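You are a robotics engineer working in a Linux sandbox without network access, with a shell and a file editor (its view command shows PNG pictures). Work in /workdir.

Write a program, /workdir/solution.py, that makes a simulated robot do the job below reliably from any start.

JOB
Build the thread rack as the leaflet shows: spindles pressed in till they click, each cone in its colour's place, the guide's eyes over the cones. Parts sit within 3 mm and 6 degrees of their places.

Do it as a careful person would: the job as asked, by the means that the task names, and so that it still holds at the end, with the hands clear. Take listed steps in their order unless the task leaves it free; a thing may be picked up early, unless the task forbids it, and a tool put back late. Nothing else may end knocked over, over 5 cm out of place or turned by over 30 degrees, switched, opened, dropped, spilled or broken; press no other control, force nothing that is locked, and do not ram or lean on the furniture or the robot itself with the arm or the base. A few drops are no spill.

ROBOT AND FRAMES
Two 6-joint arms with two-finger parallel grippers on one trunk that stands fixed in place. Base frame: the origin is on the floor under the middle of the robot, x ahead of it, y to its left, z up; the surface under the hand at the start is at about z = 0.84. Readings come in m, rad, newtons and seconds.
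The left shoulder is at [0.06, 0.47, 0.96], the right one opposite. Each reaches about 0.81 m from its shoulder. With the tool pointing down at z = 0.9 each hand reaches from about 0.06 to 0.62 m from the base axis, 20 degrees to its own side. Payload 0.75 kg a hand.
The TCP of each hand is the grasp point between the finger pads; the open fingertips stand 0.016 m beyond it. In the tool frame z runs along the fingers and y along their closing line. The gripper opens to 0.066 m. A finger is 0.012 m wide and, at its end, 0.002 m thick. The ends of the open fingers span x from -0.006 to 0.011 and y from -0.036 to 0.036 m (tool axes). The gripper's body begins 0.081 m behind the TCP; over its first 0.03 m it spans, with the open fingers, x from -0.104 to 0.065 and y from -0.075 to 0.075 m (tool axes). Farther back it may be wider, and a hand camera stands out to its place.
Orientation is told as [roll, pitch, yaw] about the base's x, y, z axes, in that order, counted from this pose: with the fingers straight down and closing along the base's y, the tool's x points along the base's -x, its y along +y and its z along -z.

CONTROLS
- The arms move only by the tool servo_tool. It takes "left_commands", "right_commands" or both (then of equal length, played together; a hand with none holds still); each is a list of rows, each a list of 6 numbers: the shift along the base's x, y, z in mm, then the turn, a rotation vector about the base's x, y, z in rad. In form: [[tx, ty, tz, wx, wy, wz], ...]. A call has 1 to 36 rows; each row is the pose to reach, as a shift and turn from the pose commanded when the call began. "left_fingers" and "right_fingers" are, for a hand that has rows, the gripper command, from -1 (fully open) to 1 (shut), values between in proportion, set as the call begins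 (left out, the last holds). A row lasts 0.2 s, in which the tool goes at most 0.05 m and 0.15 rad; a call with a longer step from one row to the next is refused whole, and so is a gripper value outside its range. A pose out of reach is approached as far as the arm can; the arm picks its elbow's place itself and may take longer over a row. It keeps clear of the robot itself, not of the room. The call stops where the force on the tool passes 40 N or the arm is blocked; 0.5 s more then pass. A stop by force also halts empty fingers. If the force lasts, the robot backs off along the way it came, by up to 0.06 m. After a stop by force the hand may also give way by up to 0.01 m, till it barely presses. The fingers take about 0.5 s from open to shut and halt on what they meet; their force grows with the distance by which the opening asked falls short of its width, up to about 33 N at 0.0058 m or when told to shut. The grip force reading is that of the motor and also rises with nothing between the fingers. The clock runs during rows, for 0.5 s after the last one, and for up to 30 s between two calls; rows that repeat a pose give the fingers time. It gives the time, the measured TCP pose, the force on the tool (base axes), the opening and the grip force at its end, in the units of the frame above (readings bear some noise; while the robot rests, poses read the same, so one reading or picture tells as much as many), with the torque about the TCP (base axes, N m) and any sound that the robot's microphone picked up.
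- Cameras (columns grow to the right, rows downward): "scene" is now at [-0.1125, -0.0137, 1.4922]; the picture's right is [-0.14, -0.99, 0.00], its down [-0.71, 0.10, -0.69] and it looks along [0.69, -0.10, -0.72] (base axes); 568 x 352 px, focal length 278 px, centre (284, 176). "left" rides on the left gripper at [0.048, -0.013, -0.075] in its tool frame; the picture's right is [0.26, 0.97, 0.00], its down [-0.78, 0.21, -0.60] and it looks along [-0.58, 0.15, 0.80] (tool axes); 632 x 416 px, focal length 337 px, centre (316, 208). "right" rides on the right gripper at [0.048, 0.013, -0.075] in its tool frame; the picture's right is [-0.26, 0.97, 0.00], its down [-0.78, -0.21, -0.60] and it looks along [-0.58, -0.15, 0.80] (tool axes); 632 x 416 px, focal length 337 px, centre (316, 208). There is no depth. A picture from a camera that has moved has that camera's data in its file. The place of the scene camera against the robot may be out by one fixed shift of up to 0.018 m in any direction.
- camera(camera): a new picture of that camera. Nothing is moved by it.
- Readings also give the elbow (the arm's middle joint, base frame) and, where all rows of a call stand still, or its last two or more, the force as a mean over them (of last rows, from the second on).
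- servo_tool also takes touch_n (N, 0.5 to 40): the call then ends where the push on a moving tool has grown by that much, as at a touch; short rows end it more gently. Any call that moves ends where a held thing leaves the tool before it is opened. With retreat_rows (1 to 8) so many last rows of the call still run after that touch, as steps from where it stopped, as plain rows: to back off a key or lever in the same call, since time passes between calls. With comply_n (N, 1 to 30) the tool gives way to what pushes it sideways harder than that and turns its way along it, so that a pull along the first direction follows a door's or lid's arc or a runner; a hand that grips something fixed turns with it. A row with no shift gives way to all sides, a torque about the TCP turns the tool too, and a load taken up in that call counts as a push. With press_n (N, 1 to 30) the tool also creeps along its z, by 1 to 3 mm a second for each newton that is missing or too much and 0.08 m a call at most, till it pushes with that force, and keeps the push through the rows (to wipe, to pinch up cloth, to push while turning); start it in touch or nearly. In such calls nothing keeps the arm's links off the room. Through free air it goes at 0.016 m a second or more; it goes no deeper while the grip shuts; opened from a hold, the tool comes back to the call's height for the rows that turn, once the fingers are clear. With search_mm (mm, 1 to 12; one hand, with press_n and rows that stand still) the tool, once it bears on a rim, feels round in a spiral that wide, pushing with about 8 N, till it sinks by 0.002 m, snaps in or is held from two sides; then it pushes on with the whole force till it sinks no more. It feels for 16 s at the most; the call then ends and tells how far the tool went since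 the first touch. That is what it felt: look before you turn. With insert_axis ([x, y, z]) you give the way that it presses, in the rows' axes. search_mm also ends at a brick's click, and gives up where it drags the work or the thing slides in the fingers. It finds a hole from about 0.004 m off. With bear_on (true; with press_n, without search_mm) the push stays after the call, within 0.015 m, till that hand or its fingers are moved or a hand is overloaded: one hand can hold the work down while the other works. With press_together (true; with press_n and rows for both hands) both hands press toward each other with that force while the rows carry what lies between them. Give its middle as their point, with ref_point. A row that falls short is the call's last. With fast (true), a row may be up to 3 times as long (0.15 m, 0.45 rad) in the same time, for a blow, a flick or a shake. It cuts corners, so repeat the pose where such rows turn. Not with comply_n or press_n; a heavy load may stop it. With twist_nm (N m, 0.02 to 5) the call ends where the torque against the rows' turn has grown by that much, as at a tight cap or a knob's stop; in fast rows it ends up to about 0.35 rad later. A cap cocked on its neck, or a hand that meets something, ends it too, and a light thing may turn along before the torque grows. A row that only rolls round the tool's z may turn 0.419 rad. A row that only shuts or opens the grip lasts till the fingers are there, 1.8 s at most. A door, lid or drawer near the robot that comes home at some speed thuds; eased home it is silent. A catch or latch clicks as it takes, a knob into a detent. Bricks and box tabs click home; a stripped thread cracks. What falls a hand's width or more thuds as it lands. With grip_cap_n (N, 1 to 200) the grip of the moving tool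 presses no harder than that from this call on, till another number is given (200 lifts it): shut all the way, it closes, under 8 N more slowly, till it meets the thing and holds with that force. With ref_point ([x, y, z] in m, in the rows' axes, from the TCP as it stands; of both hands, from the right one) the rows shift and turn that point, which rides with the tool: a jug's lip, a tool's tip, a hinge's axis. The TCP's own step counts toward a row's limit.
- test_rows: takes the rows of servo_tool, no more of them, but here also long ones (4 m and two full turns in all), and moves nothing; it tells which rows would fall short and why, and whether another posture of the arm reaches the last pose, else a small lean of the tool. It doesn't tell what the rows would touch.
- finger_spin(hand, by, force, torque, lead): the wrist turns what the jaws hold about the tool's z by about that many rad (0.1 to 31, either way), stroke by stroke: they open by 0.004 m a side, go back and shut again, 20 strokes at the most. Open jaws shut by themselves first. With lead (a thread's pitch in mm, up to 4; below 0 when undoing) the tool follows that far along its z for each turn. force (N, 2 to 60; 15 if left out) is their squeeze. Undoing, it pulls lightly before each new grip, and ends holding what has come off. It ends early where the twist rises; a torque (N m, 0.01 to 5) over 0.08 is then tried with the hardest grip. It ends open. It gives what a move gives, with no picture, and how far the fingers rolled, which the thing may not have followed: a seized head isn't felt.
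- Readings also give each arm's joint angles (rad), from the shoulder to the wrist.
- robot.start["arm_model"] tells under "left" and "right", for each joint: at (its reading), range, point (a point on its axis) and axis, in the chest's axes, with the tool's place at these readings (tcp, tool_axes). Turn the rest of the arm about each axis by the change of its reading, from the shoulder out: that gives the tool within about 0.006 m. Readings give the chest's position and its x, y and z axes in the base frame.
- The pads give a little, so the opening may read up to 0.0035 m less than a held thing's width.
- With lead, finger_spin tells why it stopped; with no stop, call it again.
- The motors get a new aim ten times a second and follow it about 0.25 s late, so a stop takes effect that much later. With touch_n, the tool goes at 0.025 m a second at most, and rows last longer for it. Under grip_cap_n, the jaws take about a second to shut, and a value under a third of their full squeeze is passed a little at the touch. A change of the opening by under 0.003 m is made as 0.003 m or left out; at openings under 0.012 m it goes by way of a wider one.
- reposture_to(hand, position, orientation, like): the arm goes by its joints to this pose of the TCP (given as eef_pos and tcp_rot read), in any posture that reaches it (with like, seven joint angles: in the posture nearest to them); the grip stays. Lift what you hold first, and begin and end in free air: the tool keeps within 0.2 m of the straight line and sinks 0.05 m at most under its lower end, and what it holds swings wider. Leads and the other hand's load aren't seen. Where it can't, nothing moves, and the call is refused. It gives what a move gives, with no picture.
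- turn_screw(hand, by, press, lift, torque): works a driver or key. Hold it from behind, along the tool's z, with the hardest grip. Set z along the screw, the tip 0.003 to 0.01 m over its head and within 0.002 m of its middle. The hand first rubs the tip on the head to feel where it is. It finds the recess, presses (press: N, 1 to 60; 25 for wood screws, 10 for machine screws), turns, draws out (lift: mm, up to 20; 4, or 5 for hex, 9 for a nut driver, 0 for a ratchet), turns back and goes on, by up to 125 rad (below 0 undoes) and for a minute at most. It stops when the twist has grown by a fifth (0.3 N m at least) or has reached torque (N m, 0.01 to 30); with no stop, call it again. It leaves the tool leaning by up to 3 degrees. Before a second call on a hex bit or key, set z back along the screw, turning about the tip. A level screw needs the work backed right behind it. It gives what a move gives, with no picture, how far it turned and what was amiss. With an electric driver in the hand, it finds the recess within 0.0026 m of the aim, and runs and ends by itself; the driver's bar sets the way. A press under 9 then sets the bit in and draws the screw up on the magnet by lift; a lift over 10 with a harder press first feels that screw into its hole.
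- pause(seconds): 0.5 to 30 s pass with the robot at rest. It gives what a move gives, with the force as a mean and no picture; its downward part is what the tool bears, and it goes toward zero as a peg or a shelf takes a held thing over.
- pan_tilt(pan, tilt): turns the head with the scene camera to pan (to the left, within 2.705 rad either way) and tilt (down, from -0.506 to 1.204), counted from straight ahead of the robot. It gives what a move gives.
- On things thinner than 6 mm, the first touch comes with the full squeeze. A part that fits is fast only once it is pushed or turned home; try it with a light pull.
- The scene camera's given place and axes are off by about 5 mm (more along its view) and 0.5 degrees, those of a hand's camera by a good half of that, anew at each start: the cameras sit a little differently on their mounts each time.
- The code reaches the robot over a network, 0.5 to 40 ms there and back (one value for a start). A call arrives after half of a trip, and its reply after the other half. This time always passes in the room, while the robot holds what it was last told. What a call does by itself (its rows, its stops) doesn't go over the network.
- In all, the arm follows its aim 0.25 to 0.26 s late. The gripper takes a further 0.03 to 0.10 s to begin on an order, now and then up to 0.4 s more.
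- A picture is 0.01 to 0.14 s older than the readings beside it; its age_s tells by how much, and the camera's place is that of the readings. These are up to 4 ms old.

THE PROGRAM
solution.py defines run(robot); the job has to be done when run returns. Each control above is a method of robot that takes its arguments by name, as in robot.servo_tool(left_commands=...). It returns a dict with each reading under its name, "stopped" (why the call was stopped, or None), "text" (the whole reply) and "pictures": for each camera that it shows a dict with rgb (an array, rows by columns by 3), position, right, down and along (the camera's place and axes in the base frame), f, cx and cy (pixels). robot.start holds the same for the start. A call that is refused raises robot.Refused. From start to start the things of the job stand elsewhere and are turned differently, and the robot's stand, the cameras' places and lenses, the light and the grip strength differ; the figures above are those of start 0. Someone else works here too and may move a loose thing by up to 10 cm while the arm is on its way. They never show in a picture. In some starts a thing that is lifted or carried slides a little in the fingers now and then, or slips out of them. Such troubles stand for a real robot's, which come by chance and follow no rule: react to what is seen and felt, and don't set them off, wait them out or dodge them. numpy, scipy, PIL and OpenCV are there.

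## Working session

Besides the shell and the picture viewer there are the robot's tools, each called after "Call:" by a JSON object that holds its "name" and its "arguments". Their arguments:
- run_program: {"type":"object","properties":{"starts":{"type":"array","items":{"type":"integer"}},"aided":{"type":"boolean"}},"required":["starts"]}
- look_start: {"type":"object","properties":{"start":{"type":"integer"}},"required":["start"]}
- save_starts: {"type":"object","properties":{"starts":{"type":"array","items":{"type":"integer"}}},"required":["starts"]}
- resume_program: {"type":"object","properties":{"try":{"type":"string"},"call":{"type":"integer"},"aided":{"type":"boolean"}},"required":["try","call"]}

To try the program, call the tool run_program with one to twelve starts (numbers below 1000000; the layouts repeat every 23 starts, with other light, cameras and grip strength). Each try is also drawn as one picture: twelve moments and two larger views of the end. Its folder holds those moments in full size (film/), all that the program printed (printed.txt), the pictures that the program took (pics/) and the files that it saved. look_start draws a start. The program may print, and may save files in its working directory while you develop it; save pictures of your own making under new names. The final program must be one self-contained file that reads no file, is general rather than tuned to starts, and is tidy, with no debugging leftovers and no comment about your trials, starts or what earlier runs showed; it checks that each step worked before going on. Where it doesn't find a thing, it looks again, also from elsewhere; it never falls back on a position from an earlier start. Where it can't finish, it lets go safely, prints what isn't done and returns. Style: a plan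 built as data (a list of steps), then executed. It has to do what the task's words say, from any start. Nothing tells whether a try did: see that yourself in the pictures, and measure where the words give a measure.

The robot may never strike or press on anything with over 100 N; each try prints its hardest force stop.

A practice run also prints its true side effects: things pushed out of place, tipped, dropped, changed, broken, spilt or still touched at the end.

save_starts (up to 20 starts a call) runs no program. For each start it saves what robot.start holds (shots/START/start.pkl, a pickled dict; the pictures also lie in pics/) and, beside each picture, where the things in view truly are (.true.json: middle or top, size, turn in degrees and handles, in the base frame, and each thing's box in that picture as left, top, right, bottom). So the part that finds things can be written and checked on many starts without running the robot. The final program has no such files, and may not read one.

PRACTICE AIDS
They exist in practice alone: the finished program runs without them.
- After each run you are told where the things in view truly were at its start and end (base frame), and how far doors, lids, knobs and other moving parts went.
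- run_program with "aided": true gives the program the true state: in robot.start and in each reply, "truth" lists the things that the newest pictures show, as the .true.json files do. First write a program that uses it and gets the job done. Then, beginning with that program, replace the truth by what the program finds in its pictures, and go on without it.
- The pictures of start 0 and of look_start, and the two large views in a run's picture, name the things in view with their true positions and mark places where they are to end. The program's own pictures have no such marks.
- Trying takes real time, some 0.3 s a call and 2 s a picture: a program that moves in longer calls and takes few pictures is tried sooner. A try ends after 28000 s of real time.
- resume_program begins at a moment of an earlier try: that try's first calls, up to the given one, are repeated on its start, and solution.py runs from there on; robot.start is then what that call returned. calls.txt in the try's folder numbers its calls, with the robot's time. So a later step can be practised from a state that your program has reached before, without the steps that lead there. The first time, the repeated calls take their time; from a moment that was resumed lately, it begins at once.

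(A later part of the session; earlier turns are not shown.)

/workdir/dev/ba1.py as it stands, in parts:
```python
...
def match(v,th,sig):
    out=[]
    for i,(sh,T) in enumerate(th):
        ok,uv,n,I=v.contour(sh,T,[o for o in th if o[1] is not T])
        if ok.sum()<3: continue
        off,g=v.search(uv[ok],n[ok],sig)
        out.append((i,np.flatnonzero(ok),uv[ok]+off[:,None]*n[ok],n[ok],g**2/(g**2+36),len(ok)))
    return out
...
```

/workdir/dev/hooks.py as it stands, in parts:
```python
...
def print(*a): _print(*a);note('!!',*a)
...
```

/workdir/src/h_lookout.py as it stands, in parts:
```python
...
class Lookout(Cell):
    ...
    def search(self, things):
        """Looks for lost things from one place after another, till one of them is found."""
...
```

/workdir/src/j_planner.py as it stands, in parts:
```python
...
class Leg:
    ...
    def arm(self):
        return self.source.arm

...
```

View /workdir/v/a.png

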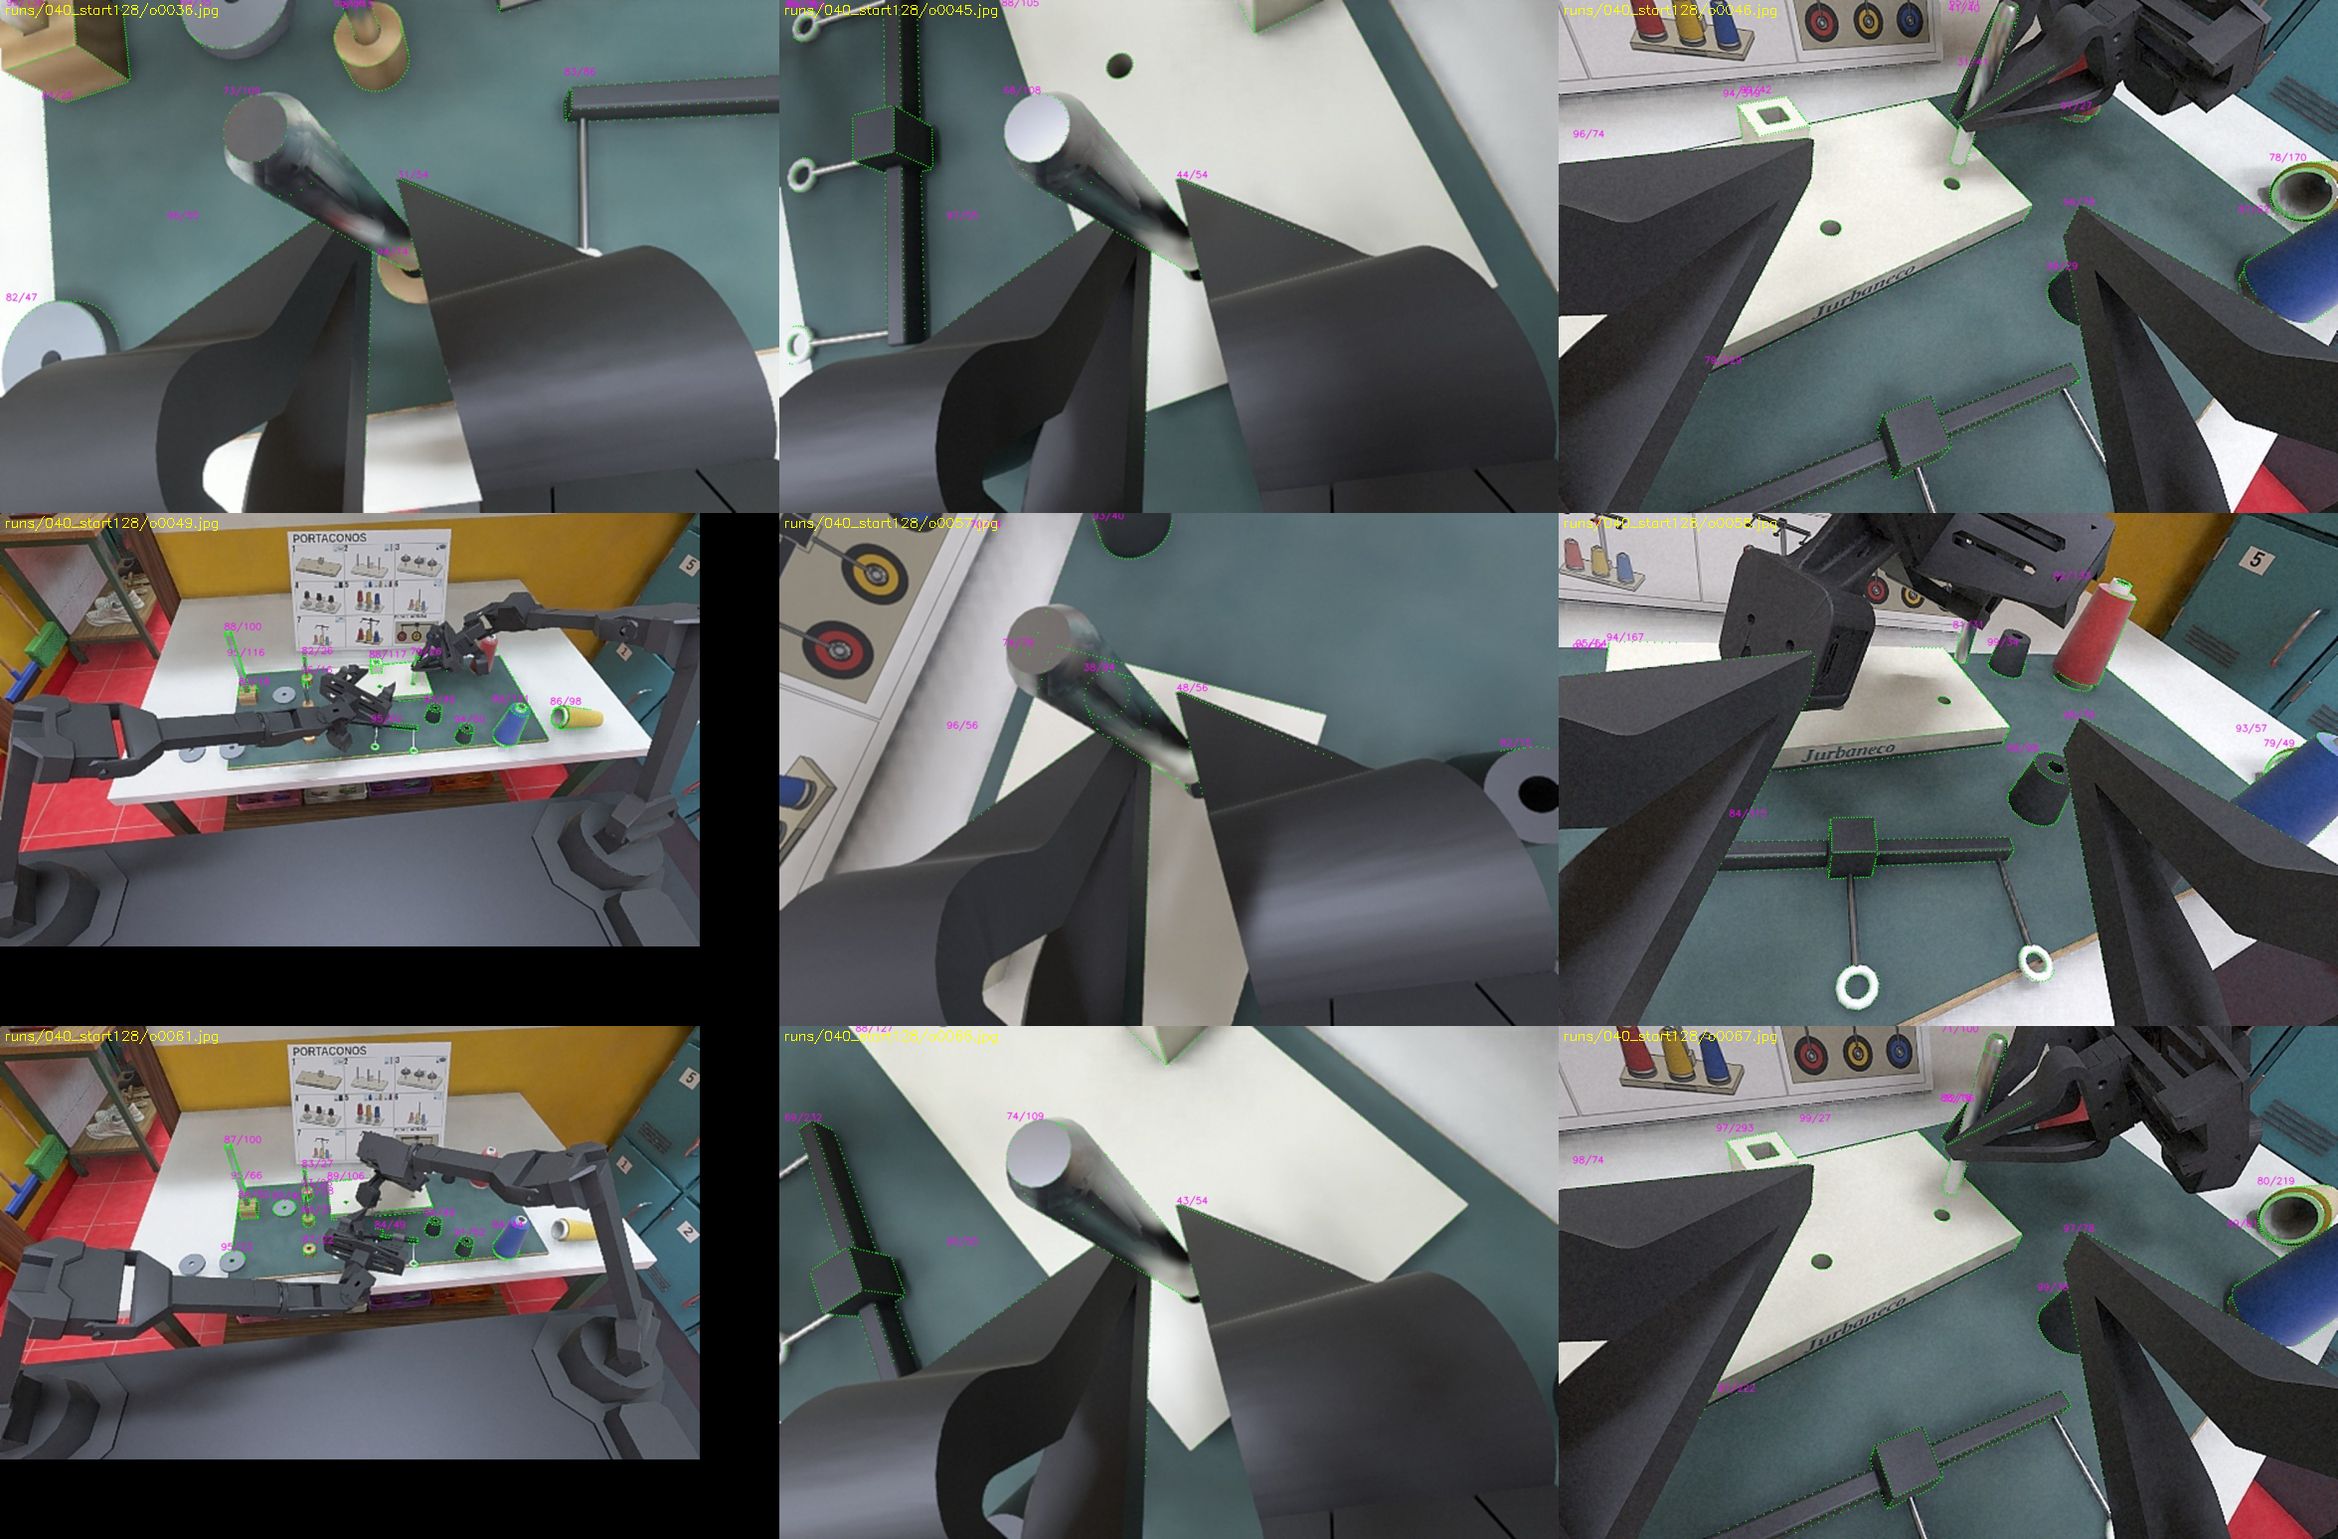

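```bash
cd /workdir; python3 - <<'E'
import glob,re
for f in sorted(glob.glob('runs/03[4-9]*/detail.txt')+glob.glob('runs/04*/detail.txt')):
    look=None;arm=None;kind=None
    for l in open(f):
        m=re.search(r'> plan_legs #\d+ \S+ (\w+( cone)?) (\S+)',l)
        if m: kind,arm=m.group(1),m.group(3)
        m=re.match(r'#(\d+) look (\w+)',l)
        if m: look=m.groups();base=re.search(r'bas\d+/\d+(\[.*?\])',l)
        m=re.search(r'refit_held (\d+)mm/(\d+)deg (\[.*?\])? \d+mm(\S+)',l)
        if m and (int(m[1])>=4 or int(m[2])>=6): print(f[5:-11],kind,arm[0],look,m.groups(),'base',base and base[1])
E
```

```text
034_start60 spindle R ('66', 'left') ('8', '0', '[-1 6 4]', '0.64') base [0 6 0]
034_start60 spindle R ('72', 'left') ('8', '2', '[1 4 0]', '0.65') base [0 6 0]
034_start60 blue cone R ('652', 'right') ('4', '3', '[2 4 0]', '0.82') base [1 4 0]
034_start61 spindle R ('87', 'right') ('11', '8', '[1 2 0]', '0.74') base [1 3 0]
034_start61 spindle L ('137', 'left') ('34', '1', '[0  4 -18]', '0.49') base [1 3 0]
034_start61 spindle L ('141', 'left') ('17', '1', '[0 3 -2]', '0.53') base [1 3 0]
034_start61 blue cone R ('607', 'right') ('29', '1', '[2 3 0]', '0.92') base None
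034_start66 mast L ('703', 'left') ('7', '3', '[-3 4 4]', '0.83') base [-2 2 0]
034_start71 spindle L ('152', 'left') ('7', '4', '[-1 -4 2]', '0.68') base [-1 -1 0]
034_start73 spindle L ('71', 'right') ('7', '2', '[-2 1 -6]', '0.89') base [-3 1 0]
034_start73 spindle L ('80', 'left') ('6', '3', '[-3 1 1]', '0.61') base [-3 1 0]
034_start73 spindle L ('110', 'right') ('6', '3', '[-2 1 1]', '0.82') base [-3 1 0]
034_start73 spindle L ('116', 'left') ('9', '4', '[-2 0 -5]', '0.49') base [-3 1 0]
034_start98 mast L ('671', 'left') ('15', '5', '[0 0 4]', '0.95') base [-2 -1 -1]
035_start66 spindle R ('71', 'right') ('7', '0', '[-1 3 9]', '0.85') base [-1 3 0]
035_start66 spindle R ('77', 'right') ('5', '2', '[-1 2 3]', '0.81') base [-1 3 0]
035_start66 spindle R ('89', 'right') ('9', '0', '[0 3 12]', '0.83') base [-1 3 0]
035_start66 spindle R ('95', 'right') ('8', '2', '[0 3 4]', '0.68') base [-1 3 0]
036_start72 spindle L ('125', 'right') ('7', '0', '[5 -5 12]', '0.76') base [5 -4 0]
036_start72 spindle L ('130', 'left') ('6', '1', '[5 -4 1]', '0.73') base [5 -4 0]
036_start72 spindle L ('200', 'left') ('5', '3', '[5 -4 0]', '0.73') base [5 -4 0]
036_start72 red cone R ('548', 'right') ('18', '10', '[5 -5 0]', '0.86') base [5 -5 0]
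036_start72 mast R ('732', 'right') ('4', '1', '[4 -5 0]', '0.92') base None
036_start78 spindle R ('58', 'left') ('7', '1', '[4 -2 1]', '0.78') base [4 -1 0]
036_start78 spindle L ('131', 'left') ('22', '6', '[5 -2 -22]', '0.51') base [4 -1 0]
036_start78 spindle L ('137', 'right') ('20', '2', '[5 -1 -2]', '0.83') base [4 -1 0]
036_start80 mast R ('747', 'left') ('15', '0', '[3 -2 17]', '0.79') base [3 -3 0]
036_start80 mast R ('752', 'right') ('14', '1', '[3 -2 2]', '0.92') base [3 -3 0]
036_start80 mast R ('753', 'left') ('7', '1', '[3 -3 -4]', '0.79') base [3 -3 0]
036_start80 mast R ('771', 'right') ('5', '1', '[4 -3 1]', '0.91') base [3 -3 0]
036_start80 mast R ('772', 'left') ('13', '0', '[3 -3 14]', '0.83') base [3 -3 0]
036_start80 mast R ('776', 'right') ('13', '1', '[3 -3 1]', '0.91') base [3 -3 0]
036_start80 mast R ('794', 'left') ('16', '1', '[3 -2 17]', '0.81') base [3 -3 0]
036_start80 mast R ('799', 'right') ('14', '1', '[2 -3 0]', '0.89') base [3 -3 0]
036_start86 spindle R ('44', 'right') ('6', '4', '[-2 -5 1]', '0.74') base [-1 -5 0]
036_start86 mast L ('723', 'left') ('13', '5', '[1 -3 5]', '0.98') base [-2 -4 0]
036_start93 spindle R ('33', 'right') ('14', '1', '[2 2 0]', '0.59') base None
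036_start93 mast R ('755', 'left') ('13', '1', '[1 2 13]', '0.88') base [1 1 0]
036_start93 mast R ('760', 'right') ('13', '1', '[1 1 0]', '0.90') base None
036_start93 mast R ('761', 'left') ('7', '1', '[2 2 -7]', '0.83') base [1 1 0]
036_start93 mast R ('764', 'left') ('7', '0', '[2 1 1]', '0.84') base [1 1 0]
037_start71 spindle L ('140', 'right') ('7', '1', '[-1 -1 -1]', '0.79') base [-1 -1 0]
037_start74 spindle R ('40', 'right') ('4', '3', '[2 -5 1]', '0.71') base [0 -7 0]
037_start77 spindle L ('177', 'left') ('6', '4', '[-7 5 0]', '0.70') base [-6 5 0]
037_start82 spindle R ('105', 'right') ('9', '1', '[-1 5 1]', '0.75') base [0 5 0]
037_start98 spindle L ('148', 'left') ('4', '3', '[1 -2 0]', '0.74') base [0 -3 0]
040_start128 spindle R ('46', 'left') ('19', '1', '[0  3 -18]', '0.65') base [-1 4 0]
040_start128 spindle R ('57', 'right') ('19', '1', '[1 4 1]', '0.68') base [-1 4 0]
040_start128 spindle R ('106', 'right') ('7', '4', '[-2 4 1]', '0.75') base None
```

```bash
cd /workdir && ls && wc -l src/*.py && diff -r src bak/src039 && echo same
```

```text
bak
build.py
dev
lk.py
mont.py
ov.py
pics
runs
shots
solution.py
src
start0
v
zoom.py
   115 src/a_geo.py
   177 src/b_solids.py
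   151 src/c_kit.py
    76 src/d_belief.py
   353 src/e_vision.py
   199 src/f_arm.py
   170 src/g_cell.py
   414 src/h_lookout.py
   119 src/i_kinds.py
   211 src/j_planner.py
   305 src/k_handler.py
   143 src/l_job.py
  2433 total
same
```

```bash
cd /workdir && cat src/h_lookout.py
```

```text
# ---------------------------------------------------------------------------
# Looking round the cell, and finding things in it
# ---------------------------------------------------------------------------
FOUND_RATINGS = (0.65, 0.45)
SEARCH_AREA = np.array([[0.2, -0.85], [0.8, 0.65]])
SWEEP = [(x, y) for y in (0, 200, -200, 420, -420) for x in (-80, 130)]
GRID = 2 * MM
MAT_SPOTS = np.array(list(itertools.product(range(-135, 136, 18), range(-345, 346, 23), [0]))) * MM
RESTING_DOUBT = doubts((8, 8, 0.3), (0.3, 0.3, 10))
TIPPED_DOUBT = doubts((8, 8, 4), (12, 12, 10))
PERCHED_DOUBT = doubts(9, 12)
PERCHES = (8 * MM, 18 * MM)
SLID_DOUBT = doubts((3, 0.5, 3), (2, 4, 2))


class Lookout(Cell):
    """Keeps the belief up to what the three cameras show."""

    def __init__(self, robot):
        super().__init__(robot)
        self.head = Body(self.belief, "scene")
        self.fingers = [finger for arm in self.arms for finger in arm.fingers.values()]
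        self.disproved, self.casts = [], {}

    def blockers(self, view, *without):
        """All that may hide things in a view, as (shape, pose, margin)."""
        limbs = [(*solid, 8 * MM) for arm in self.arms if arm is not view.arm for solid in arm.solids()[:-2]]
        return limbs + [(b.shape, b.pose, b.rim) for b in self.located + self.fingers if b not in without]

    def balance(self, view):
        """Takes the colour cast out of a picture, going by the mat."""
        points = apply(self.board.pose, MAT_SPOTS)
        points = points[view.unhidden(points, self.blockers(view, self.board))]
        columns, rows = view.project(points).round().astype(int).T
        if len(rows) >= 30:
            self.casts[view.camera] = np.median(view.tints[rows, columns], 0) - MAT_TINT
        view.tints -= self.casts.get(view.camera, 0)

    def snapshot(self, arm):
        camera = arm.camera if arm else self.head
        picture = self.robot.camera(camera=camera.name)["pictures"][camera.name]
        if camera.offset is None:
            axes = Rotation.from_matrix(np.c_[picture["right"], picture["down"], picture["along"]]).as_matrix()
            camera.put(pose(picture["position"], axes), doubts(10, 0.5))
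        return View(picture, camera, arm)

    def study(self, view, bodies, fresh=()):
        """Fits bodies to a picture; view.sights tells how well each was seen."""
        view.sights.update(Observation(view, bodies, self.blockers(view, *bodies)).refine(fresh))

    def look(self, arm=None, wanted=None):
        """Takes a picture with a hand's camera or, with no arm, the head's, and brings the belief up to it.
        Shiny rods often show badly, so only a wanted one can be missed."""
        view = self.snapshot(arm)
        self.study(view, self.placed + (self.fingers if arm else []))
        self.balance(view)
        loose = [thing for thing in self.placed if thing.kind.loose and not thing.mounted
                 and thing.parent not in self.arms and (thing is wanted or thing.missing or not thing.kind.rod)]
        doubted = [thing for thing in loose if thing.known and view.misses(thing, 0.6) and view.sees(thing)]
        for thing in loose:
            self.review(view, thing)
        self.disproved += [(thing.kind, thing.middle) for thing in loose if arm and view.misses(thing)]
        self.seek(view)
        for thing in doubted:
            thing.missing = False
        for thing in self.located if arm else ():
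            thing.seen_close |= view.sees(thing, 0.6)
            if thing.parent is None and thing.right_way_round < math.inf and view.sees(thing):
                self.compare_ends(view, thing)
        return view

    def review(self, view, thing):
        """Notes whether a thing is missing from its place, or back in it."""
        needed = 0.45 if thing.kind.rod else 0.6
        if not thing.missing:
            thing.missing = view.misses(thing, needed)
        elif view.sees(thing, needed) and not self.is_phantom(view, thing.kind, thing.middle):
            thing.missing = False
        elif view.arm and thing.parent and view.shows(view.project(thing.middle)):
            self.seek_above(view, thing)
        if thing.missing and thing.lost_at is None:
            thing.lost_at = thing.middle

    def compare_ends(self, view, thing):
        """Takes a lying rod to be the other way round once the pictures, most of all the close ones, speak for it."""
        other_way = thing.kind.end_for_end(thing.pose)
        this, other = (self.try_guess(view, thing, where, PERCHED_DOUBT / 4)[0] for where in (thing.pose, other_way))
        thing.right_way_round += (this - other) / norm(thing.middle - view.camera.pose[:3, 3]) ** 2
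        if thing.right_way_round < 0:
            thing.right_way_round *= -1
            thing.put(other_way, PERCHED_DOUBT / 3, about=pose(thing.middle))
            self.study(view, [thing], [thing])

    def vantage(self, arm, points, distances, steepness, obstacles):
        """Joint angles from which a hand's camera sees most of these points, at about this angle from above."""
        target, mount = points.mean(0), inverse(arm.pose) @ arm.camera.pose
        outward = heading(target - arm.shoulder)
        tools = []
        for distance, aside, tilt in itertools.product(distances, range(-75, 76, 15), range(5, 111, 10)):
            axes = grip_axes(outward + aside * DEG, tilt * DEG)
            tools.append(pose(target - axes @ apply(mount, unit([0, -0.22, 1]) * distance), axes))
        tools = np.array(tools)
        q = arm.angles_for(tools)
        tools, q = tools[joint_room(q) > 0.05], q[joint_room(q) > 0.05]
        eyes = tools @ mount
        sight = target - eyes[:, :3, 3]
        cost = (np.abs(np.arccos(-unit(sight)[:, Z]) - steepness) + 4 * np.abs(norm(sight) - distances[0])
                + 0.08 * norm(q - arm.q))
        best = []
        for batch in np.array_split(np.argsort(cost), 4):
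            if len(best) < 20 and len(batch):
                room = clearance(arm, q[batch], WIDEST, obstacles)
                cost[batch] += 100 * np.maximum(TRAVEL_ROOM - 2 * MM - room, 0)
                best = sorted([*best, *batch[room > 12 * MM]], key=cost.__getitem__)[:30]
        for i in best:
            local = apply(inverse(eyes[i]), points)
            hidden = (np.abs(local[:, :2]) > local[:, 2:] * [0.88, 0.56]).any(1)
            for shape, where in obstacles + arm.solids(q[i], WIDEST)[-2:]:
                back = inverse(where)
                hidden |= shape.hides(apply(back, points), apply(back, eyes[i, :3, 3]), 0)
            cost[i] += 3 * hidden.mean()
        return q[min(best, key=cost.__getitem__)] if best else None

    def inspect(self, arm, spot, steepness, wanted=None):
        """Looks at a spot with a hand's camera. Returns the view, or None if the hand cannot get there."""
        q = self.vantage(arm, np.atleast_2d(spot), (0.3, 0.24, 0.36), steepness, self.obstacles())
        if q is None:
            return None
        self.make_way(arm, q, WIDEST)
        path = self.route(arm, q, WIDEST)
        if path is None:
            return None
        arm.follow(path, WIDEST)
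        return self.look(arm, wanted)

    def find_board(self, view):
        """Locates the board by its mat."""
        xs, ys = (np.arange(*ends, 4 * MM) for ends in SEARCH_AREA.T)
        ground = np.dstack([*np.meshgrid(xs, ys, indexing="ij"), np.full((len(xs), len(ys)), BOARD_TOP)])
        for tint in MAT_IN_ANY_LIGHT:
            mat = cv2.remap(view.likeness(tint), view.project(ground).astype(np.float32), None, cv2.INTER_LINEAR) > 0.2
            labels, count = ndimage.label(ndimage.binary_opening(ndimage.binary_closing(mat, None, 2), None, 2))
            for label in range(1, count + 1):
                centre, sides, angle = cv2.minAreaRect((ground[labels == label, :2] / MM).astype(np.float32))
                if norm(np.sort(sides) * MM - 2 * BOARD_HALF) < 0.06:
                    yaw = wrap(angle * DEG + (sides[0] > sides[1]) * math.pi / 2, math.pi)
                    where = pose([*np.array(centre) * MM, BOARD_TOP], rot(Z, yaw))
                    self.board.put(where, doubts((50, 50, 0.2), (0.05, 0.05, 3)))
                    return True
        return False

    def resting(self, shape, rotation, spot):
        """How a shape rests with its middle over a spot, perhaps tipped over an edge, and the doubts of that pose."""
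        points, height, deviations = (shape.skin - shape.middle) @ rotation.T, TABLE, RESTING_DOUBT
        for floor in self.located:
            if floor.kind.floor and floor.shape is not shape:
                far_corner, back = floor.shape.solids[0].corners.max(0), inverse(floor.pose)
                top = floor.pose[Z, 3] + far_corner[Z]
                low = np.vstack([np.zeros(3), points[points[:, Z] <= points[:, Z].min() + abs(top - height)]])
                outside = (np.abs(apply(back, low + [*spot[:2], top])) - far_corner)[:, :2].max(1)
                if outside[0] < 0:
                    height = top
                elif outside.min() < -2 * MM:
                    outward = -unit(low[outside < 0].mean(0) * [1, 1, 0])
                    span = (low @ outward).max() - (low[outside < 0] @ outward).max()
                    tip = turn(np.cross(UP, outward) * math.atan2(top - height, span))
                    rotation, points = tip @ rotation, points @ tip.T
                if outside[0] > -8 * MM and outside.min() < 6 * MM:
                    deviations = TIPPED_DOUBT
        return pose([*spot[:2], height - points[:, Z].min()] - rotation @ shape.middle, rotation), deviations

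    def uncovered(self, view, points):
        """Which points of a grid a view shows, if the floors are taken to hide nothing."""
        return view.unhidden(points, self.blockers(view, *[thing for thing in self.things if thing.kind.floor]))

    def floor_numbers(self, view, points):
        """Numbers the points by the bare floor that a view shows behind each, well inside its edges; else 0."""
        numbers = np.zeros(len(points), int)
        blockers = self.blockers(view) + [(t.shape, t.pose, 0) for t in self.placed if t.missing and not t.kind.rod]
        floors = [(BARE_TABLE, self.board.pose)] + [(t.shape, t.pose) for t in self.located if t.kind.floor]
        for number, (shape, where) in enumerate(floors, 1):
            slab = shape.solids[0].corners
            behind = view.point_at(view.project(points), where[Z, 3] + slab[:, Z].max() + 2.5 * MM)
            local = apply(inverse(where), behind)
            inside = (np.minimum(local - slab.min(0), slab.max(0) - local)[:, :2] > 5 * MM).all(1)
            inside[inside] = view.unhidden(behind[inside], blockers)
            numbers[inside] = number
        return numbers * (unit(view.camera.pose[:3, 3] - points)[:, Z] > 0.5)

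    def seeds(self, view, kind):
        """(pixel, stances, worth) where a thing of this kind may be: its colour is there, or a rod stands out."""
        def over_the_grid(measure):
            coarse = points[::2, ::2]
            values = measure(view, coarse.reshape(-1, 3)).reshape(coarse.shape[:2])
            return values.repeat(2, 0).repeat(2, 1)[:len(ys), :len(xs)]

        xs, ys = (np.arange(*ends, GRID) for ends in kind.area.T)
        height, size = kind.anchor[Z] if kind.stances else kind.girth / 2, kind.girth / GRID
        points = apply(self.board.pose, np.dstack([*np.meshgrid(xs, ys), np.full((len(ys), len(xs)), height)]))
        pixels = view.project(points).astype(np.float32)
        if kind.stances:
            shown = over_the_grid(self.uncovered)
            likeness = cv2.remap(view.likeness(kind.tint), pixels, None, cv2.INTER_LINEAR) * shown
            blobs = cv2.GaussianBlur(likeness, (0, 0), size / 4) - 0.6 * cv2.GaussianBlur(likeness, (0, 0), size)
            return [(pixels[spot], kind.stances, 1.0) for spot in peaks(blobs, 0.08, size, 9)]
        floors = over_the_grid(self.floor_numbers)
        marked = standing_out(cv2.remap(view.tints, pixels, None, cv2.INTER_LINEAR), floors, size)
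        scores, headings = rod_scores(marked, kind.shape.height / GRID, size)
        headings = (headings + heading(self.board.pose[:3, X])) / DEG
        return [(pixels[spot], turned(90, [headings[spot]]), min(1, scores[spot] / 0.55))
                for spot in peaks(scores, 0.3, 0.4 * kind.shape.height / GRID, 4)]

    def guesses(self, view, kind):
        """(rating, pose, doubts, worth of the seed) for a thing of this kind at each seed, the best first."""
        shape, found = kind.shape, []
        own_fingers = [(*solid, 1 * MM) for solid in view.arm.solids()[-2:]] if view.arm else []

        def placed(pixel, rotation):
            height = BOARD_TOP + kind.anchor[Z] * abs(rotation[Z, Z])
            for _ in range(3):
                middle = view.point_at(pixel, height) + rotation @ (shape.middle - kind.anchor)
                where, deviations = self.resting(shape, rotation, middle)
                height = apply(where, kind.anchor)[Z]
            return where, deviations

        def slid(pixel, rotation, repeats):
            before, _ = placed(pixel, rotation)
            pixels, normals, depth, _ = view.lay_out(view.trace(shape, before, own_fingers), before)
            if len(pixels) < 12:
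                return 0.0, before, RESTING_DOUBT
            reach = int(0.7 * view.focal * min(shape.size, 2 * kind.girth) / depth.mean()) + 2
            score, shift = view.slide(pixels, normals, reach)[0]
            where, deviations = placed(pixel + shift, rotation)
            if repeats and norm(gap(before, where)[3:]) > 4 * DEG:
                return slid(pixel + shift, rotation, repeats - 1)
            return score * kind.plausibility(view, where), where, deviations

        for seed, stances, worth in self.seeds(view, kind):
            rated = sorted((slid(seed, rotation, 1) for rotation in stances), key=lambda guess: -guess[0])
            found += [(score * worth, where, deviations, worth) for score, where, deviations in rated[:3] if score > 0]
        return sorted(found, key=lambda guess: -guess[0])

    def try_guess(self, view, thing, where, deviations, holder=None, reaches=NEAR_REACHES):
        """Fits a thing from a guessed pose and rates the fit; the belief is left as it was."""
        kept = self.belief.value.copy(), self.belief.cov.copy(), dict(vars(thing))
        blockers = self.blockers(view, thing)
        self.belief.cov[:] = 0
        thing.put(where, deviations, holder, holder.pose if holder else pose(apply(where, thing.shape.middle)))
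        support, count = Observation(view, [thing], blockers).refine([thing], reaches)[thing]
        where = thing.pose
        self.belief.value, self.belief.cov, thing.__dict__ = kept
        return support * min(1, count / 25), where

    def is_phantom(self, view, kind, middle):
        """Whether the head sees a thing where a hand's camera has found none."""
        return not view.arm and any(kind is other and norm(middle - spot) < 20 * MM for other, spot in self.disproved)

    def credibility(self, view, kind, where):
        """What a fit's rating is worth: by its colour, by how much of it shows, and by whether it can be there."""
        shape, middle = kind.shape, apply(where, kind.shape.middle)
        body = apply(where, np.vstack([shape.skin, kind.anchor]))
        if min(other.shape.distance(apply(inverse(other.pose), body)).min() for other in self.located) < -4.5 * MM:
            return 0.0
        taken = any(other.kind is kind and norm(other.middle - middle) < 0.7 * kind.girth for other in self.located)
        if taken or body[:, Z].min() < TABLE - 4 * MM or self.is_phantom(view, kind, middle):
            return 0.0
        shown, whole = (len(view.trace(shape, where, blockers).points) for blockers in (self.blockers(view), []))
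        return kind.plausibility(view, where) * min(1.0, 0.45 + 0.7 * shown / max(whole, 1))

    def improve(self, view, thing, support, where):
        """Tries poses near a middling fit, since the thing may be perched on something."""
        middle = pose(thing.shape.middle)
        for _ in range(8):
            if 0.35 < support < 0.8:
                guess = where @ middle @ small_move(self.dice.normal(0, PERCHED_DOUBT / 2)) @ inverse(middle)
                tried = self.try_guess(view, thing, guess, PERCHED_DOUBT, reaches=WIDE_REACHES)
                support, where = max((support, where), tried, key=lambda fit: fit[0])
        return support, where

    def candidates(self, view, lost):
        """(rating, pose, doubts) of fits for lost things of one kind, the best first. They are likelier near
        where they were lost. A hand's camera also tries them perched on something."""
        def nearness(where):
            middle = apply(where, thing.shape.middle)
            distances = [0 if t.lost_at is None else norm((middle - t.lost_at)[:2]) for t in lost]
            return np.interp(min(distances), [0.12, 0.25], [1, 0.8 if thing.kind.tint else 0.6])

        def rated(support, where, deviations, worth):
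            rating = support * worth * nearness(where) * self.credibility(view, thing.kind, where)
            return rating, where, deviations, support, worth

        found, thing = [], lost[0]
        may_perch = view.arm and thing.kind.grips
        guesses = sorted(self.guesses(view, thing.kind), key=lambda guess: -guess[0] * nearness(guess[1]))
        for _, guess, deviations, worth in guesses[:2 * len(lost) + 3]:
            support, where = self.try_guess(view, thing, guess, deviations)
            found.append(rated(support, where, deviations, worth))
            sight = view.camera.pose[:3, 3] - apply(guess, thing.shape.middle)
            for height in PERCHES if may_perch and support < 0.75 else ():
                perched = moved(guess, sight * height / sight[Z])
                support, where = self.try_guess(view, thing, perched, PERCHED_DOUBT, reaches=WIDE_REACHES)
                found.append(rated(support - 0.1, where, PERCHED_DOUBT, worth))
        for rating, where, _, support, worth in sorted(found, key=lambda fit: -fit[0])[:2] if may_perch else ():
            if rating > 0.3:
                support, where = self.improve(view, thing, support, where)
                found.append(rated(support - 0.1, where, PERCHED_DOUBT, worth))
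        return [fit[:3] for fit in sorted(found, key=lambda fit: -fit[0])]

    def seek(self, view):
        """Seeks all lost things in a picture, first the plain ones, which may hide part of the others."""
        kinds = dict.fromkeys(thing.kind for thing in self.things if thing.kind.loose)
        for needed, kind in itertools.product(FOUND_RATINGS, kinds):
            lost = [thing for thing in self.things if thing.kind is kind and not thing.known and not thing.mounted]
            for rating, where, deviations in self.candidates(view, lost) if lost else ():
                if not lost or rating < needed or not self.credibility(view, kind, where):
                    continue
                middle = apply(where, kind.shape.middle)
                thing = min(lost, key=lambda t: 0.2 if t.offset is None else norm(t.middle - middle))
                if not view.sees(thing) or rating > view.sights[thing][0] * kind.plausibility(view, thing.pose) + 0.08:
                    lost.remove(thing)
                    self.note_find(view, thing, where, deviations)

    def note_find(self, view, thing, where, deviations):
        """Takes a thing to be at a new pose. A rod that lies much as it did is the same way round as it was."""
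        if thing.kind.rod:
            along = where[:3, Z] @ thing.pose[:3, Z]
            where = thing.kind.end_for_end(where) if along < 0 else where
            thing.right_way_round = thing.right_way_round if abs(along) > 0.7 else 0.0
        thing.put(where, deviations * [4, 4, 1, 1, 1, 1], about=pose(apply(where, thing.shape.middle)))
        thing.seen_close = False
        self.study(view, [thing], [thing])

    def seek_above(self, view, thing):
        """Finds a thing that is not in its seat because it is stuck above it, or askew."""
        tried = [self.try_guess(view, thing, lifted(thing.pose, height), PERCHED_DOUBT, reaches=WIDE_REACHES)
                 for height in np.arange(0, thing.depth + 10 * MM, 5 * MM)]
        best = sorted(tried, key=lambda fit: -fit[0])[:3]
        support, where = max((self.improve(view, thing, *fit) for fit in best), key=lambda fit: fit[0])
        if support > 0.7 and norm((apply(where, thing.shape.middle) - thing.middle)[:2]) < 20 * MM:
            thing.depth = max(0.0, thing.depth - where[Z, 3] + thing.pose[Z, 3])
            thing.put(where, PERCHED_DOUBT / 2, thing.parent, pose(apply(where, thing.shape.middle)))
            self.study(view, [thing], [thing])

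    def swung_poses(self, view, arm, start):
        """(score, pose) for the thing in a hand, swung about the line on which the fingers close."""
        thing, blockers, plane = arm.held, self.blockers(view, arm.held), arm.pose[:3, [X, Z]]
        for angle in range(-30, 31, 3):
            where = arm.pose @ pose(rotation=rot(Y, angle * DEG)) @ inverse(arm.pose) @ start
            pixels, normals, _, rates = view.lay_out(view.trace(thing.shape, where, blockers), where)
            if len(pixels) >= 12:
                slopes = rates[..., :3].mean(0) @ plane
                for score, shift in view.slide(pixels, normals, 45, 1)[:2]:
                    slid = plane @ np.linalg.solve(slopes.T @ slopes + 600 ** 2 * np.eye(2), slopes.T @ shift)
                    yield score - 4 * norm(slid), moved(where, slid)

    def sunk_poses(self, view, arm, start):
        """(score, pose) for the thing in a hand, slid along its own axis."""
        thing, blockers = arm.held, self.blockers(view, arm.held)
        poses, scores = [start @ pose(UP * height) for height in np.arange(-45, 30, 1.0) * MM], []
        for where in poses:
            pixels, normals, _, _ = view.lay_out(view.trace(thing.shape, where, blockers), where)
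            offsets, clear = view.nearest_edges(pixels, normals, 3) if len(pixels) else (0, 0)
            scores.append(np.sum(clear * np.exp(-0.5 * (offsets / 2.5) ** 2) - 0.4))
        return [(scores[i], poses[i]) for i in np.flatnonzero(scores == ndimage.maximum_filter1d(scores, 5))]

    def refit_held(self, view, arm, gripped):
        """Finds a thing anew that may have slid or swung in the fingers from this pose in the tool's axes."""
        def evidence(where):
            trace = view.trace(thing.shape, where, self.blockers(view, thing))
            return (view.support(trace, where) - 0.4) * min(len(trace.points), 150)

        thing = arm.held
        for poses, needed in ((self.sunk_poses, 0.65), (self.swung_poses, 0.65), (self.sunk_poses, 0.9)):
            if view.misses(thing, needed):
                start = arm.pose @ gripped if needed < 0.9 else thing.pose
                guesses = sorted(poses(view, arm, start), key=lambda guess: -guess[0])[:4]
                tried = [self.try_guess(view, thing, where, SLID_DOUBT, arm, WIDE_REACHES) for _, where in guesses]
                support, where = max(tried, key=lambda fit: evidence(fit[1]), default=(0, None))
                if support > max(0.45, view.sights[thing][0] + 0.03) and evidence(where) > evidence(thing.pose) + 6:
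                    thing.put(where, SLID_DOUBT, arm, arm.pose)
                    self.study(view, [thing], [thing])

    def turn_head(self, pan, tilt):
        self.robot.pan_tilt(pan=pan, tilt=tilt)
        self.head.offset = None

    def inspect_in_turn(self, sights, enough, wanted=None):
        """Looks at one (spot, steepness) after another with the nearest hand that gets there, till it is enough."""
        for spot, steepness in sights:
            for arm in sorted(self.arms, key=lambda arm: norm(spot - arm.shoulder)):
                if enough():
                    return
                if not arm.held and self.inspect(arm, spot, steepness, wanted):
                    break

    def search(self, things):
        """Looks for lost things from one place after another, till one of them is found."""
        for arm in self.arms:
            self.park(arm)
        self.look()
        sights = list(itertools.product([t.lost_at for t in things if t.lost_at is not None], (0.2, 0.6)))
        sights += [(apply(self.board.pose, np.array([x, y, 20]) * MM), 0.3) for x, y in SWEEP]
        self.inspect_in_turn(sights, lambda: any(thing.known for thing in things))

    def make_sure_of(self, thing):
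        """Finds a thing, and has a hand's camera bear out what only the head has seen."""
        for _ in range(2):
            if not thing.known:
                self.search([thing])
            if thing.known:
                self.inspect_in_turn([(thing.middle, 0.2), (thing.middle, 0.6)],
                                     lambda: thing.seen_close or not thing.known, thing)
            if thing.known or thing.offset is None:
                return
```

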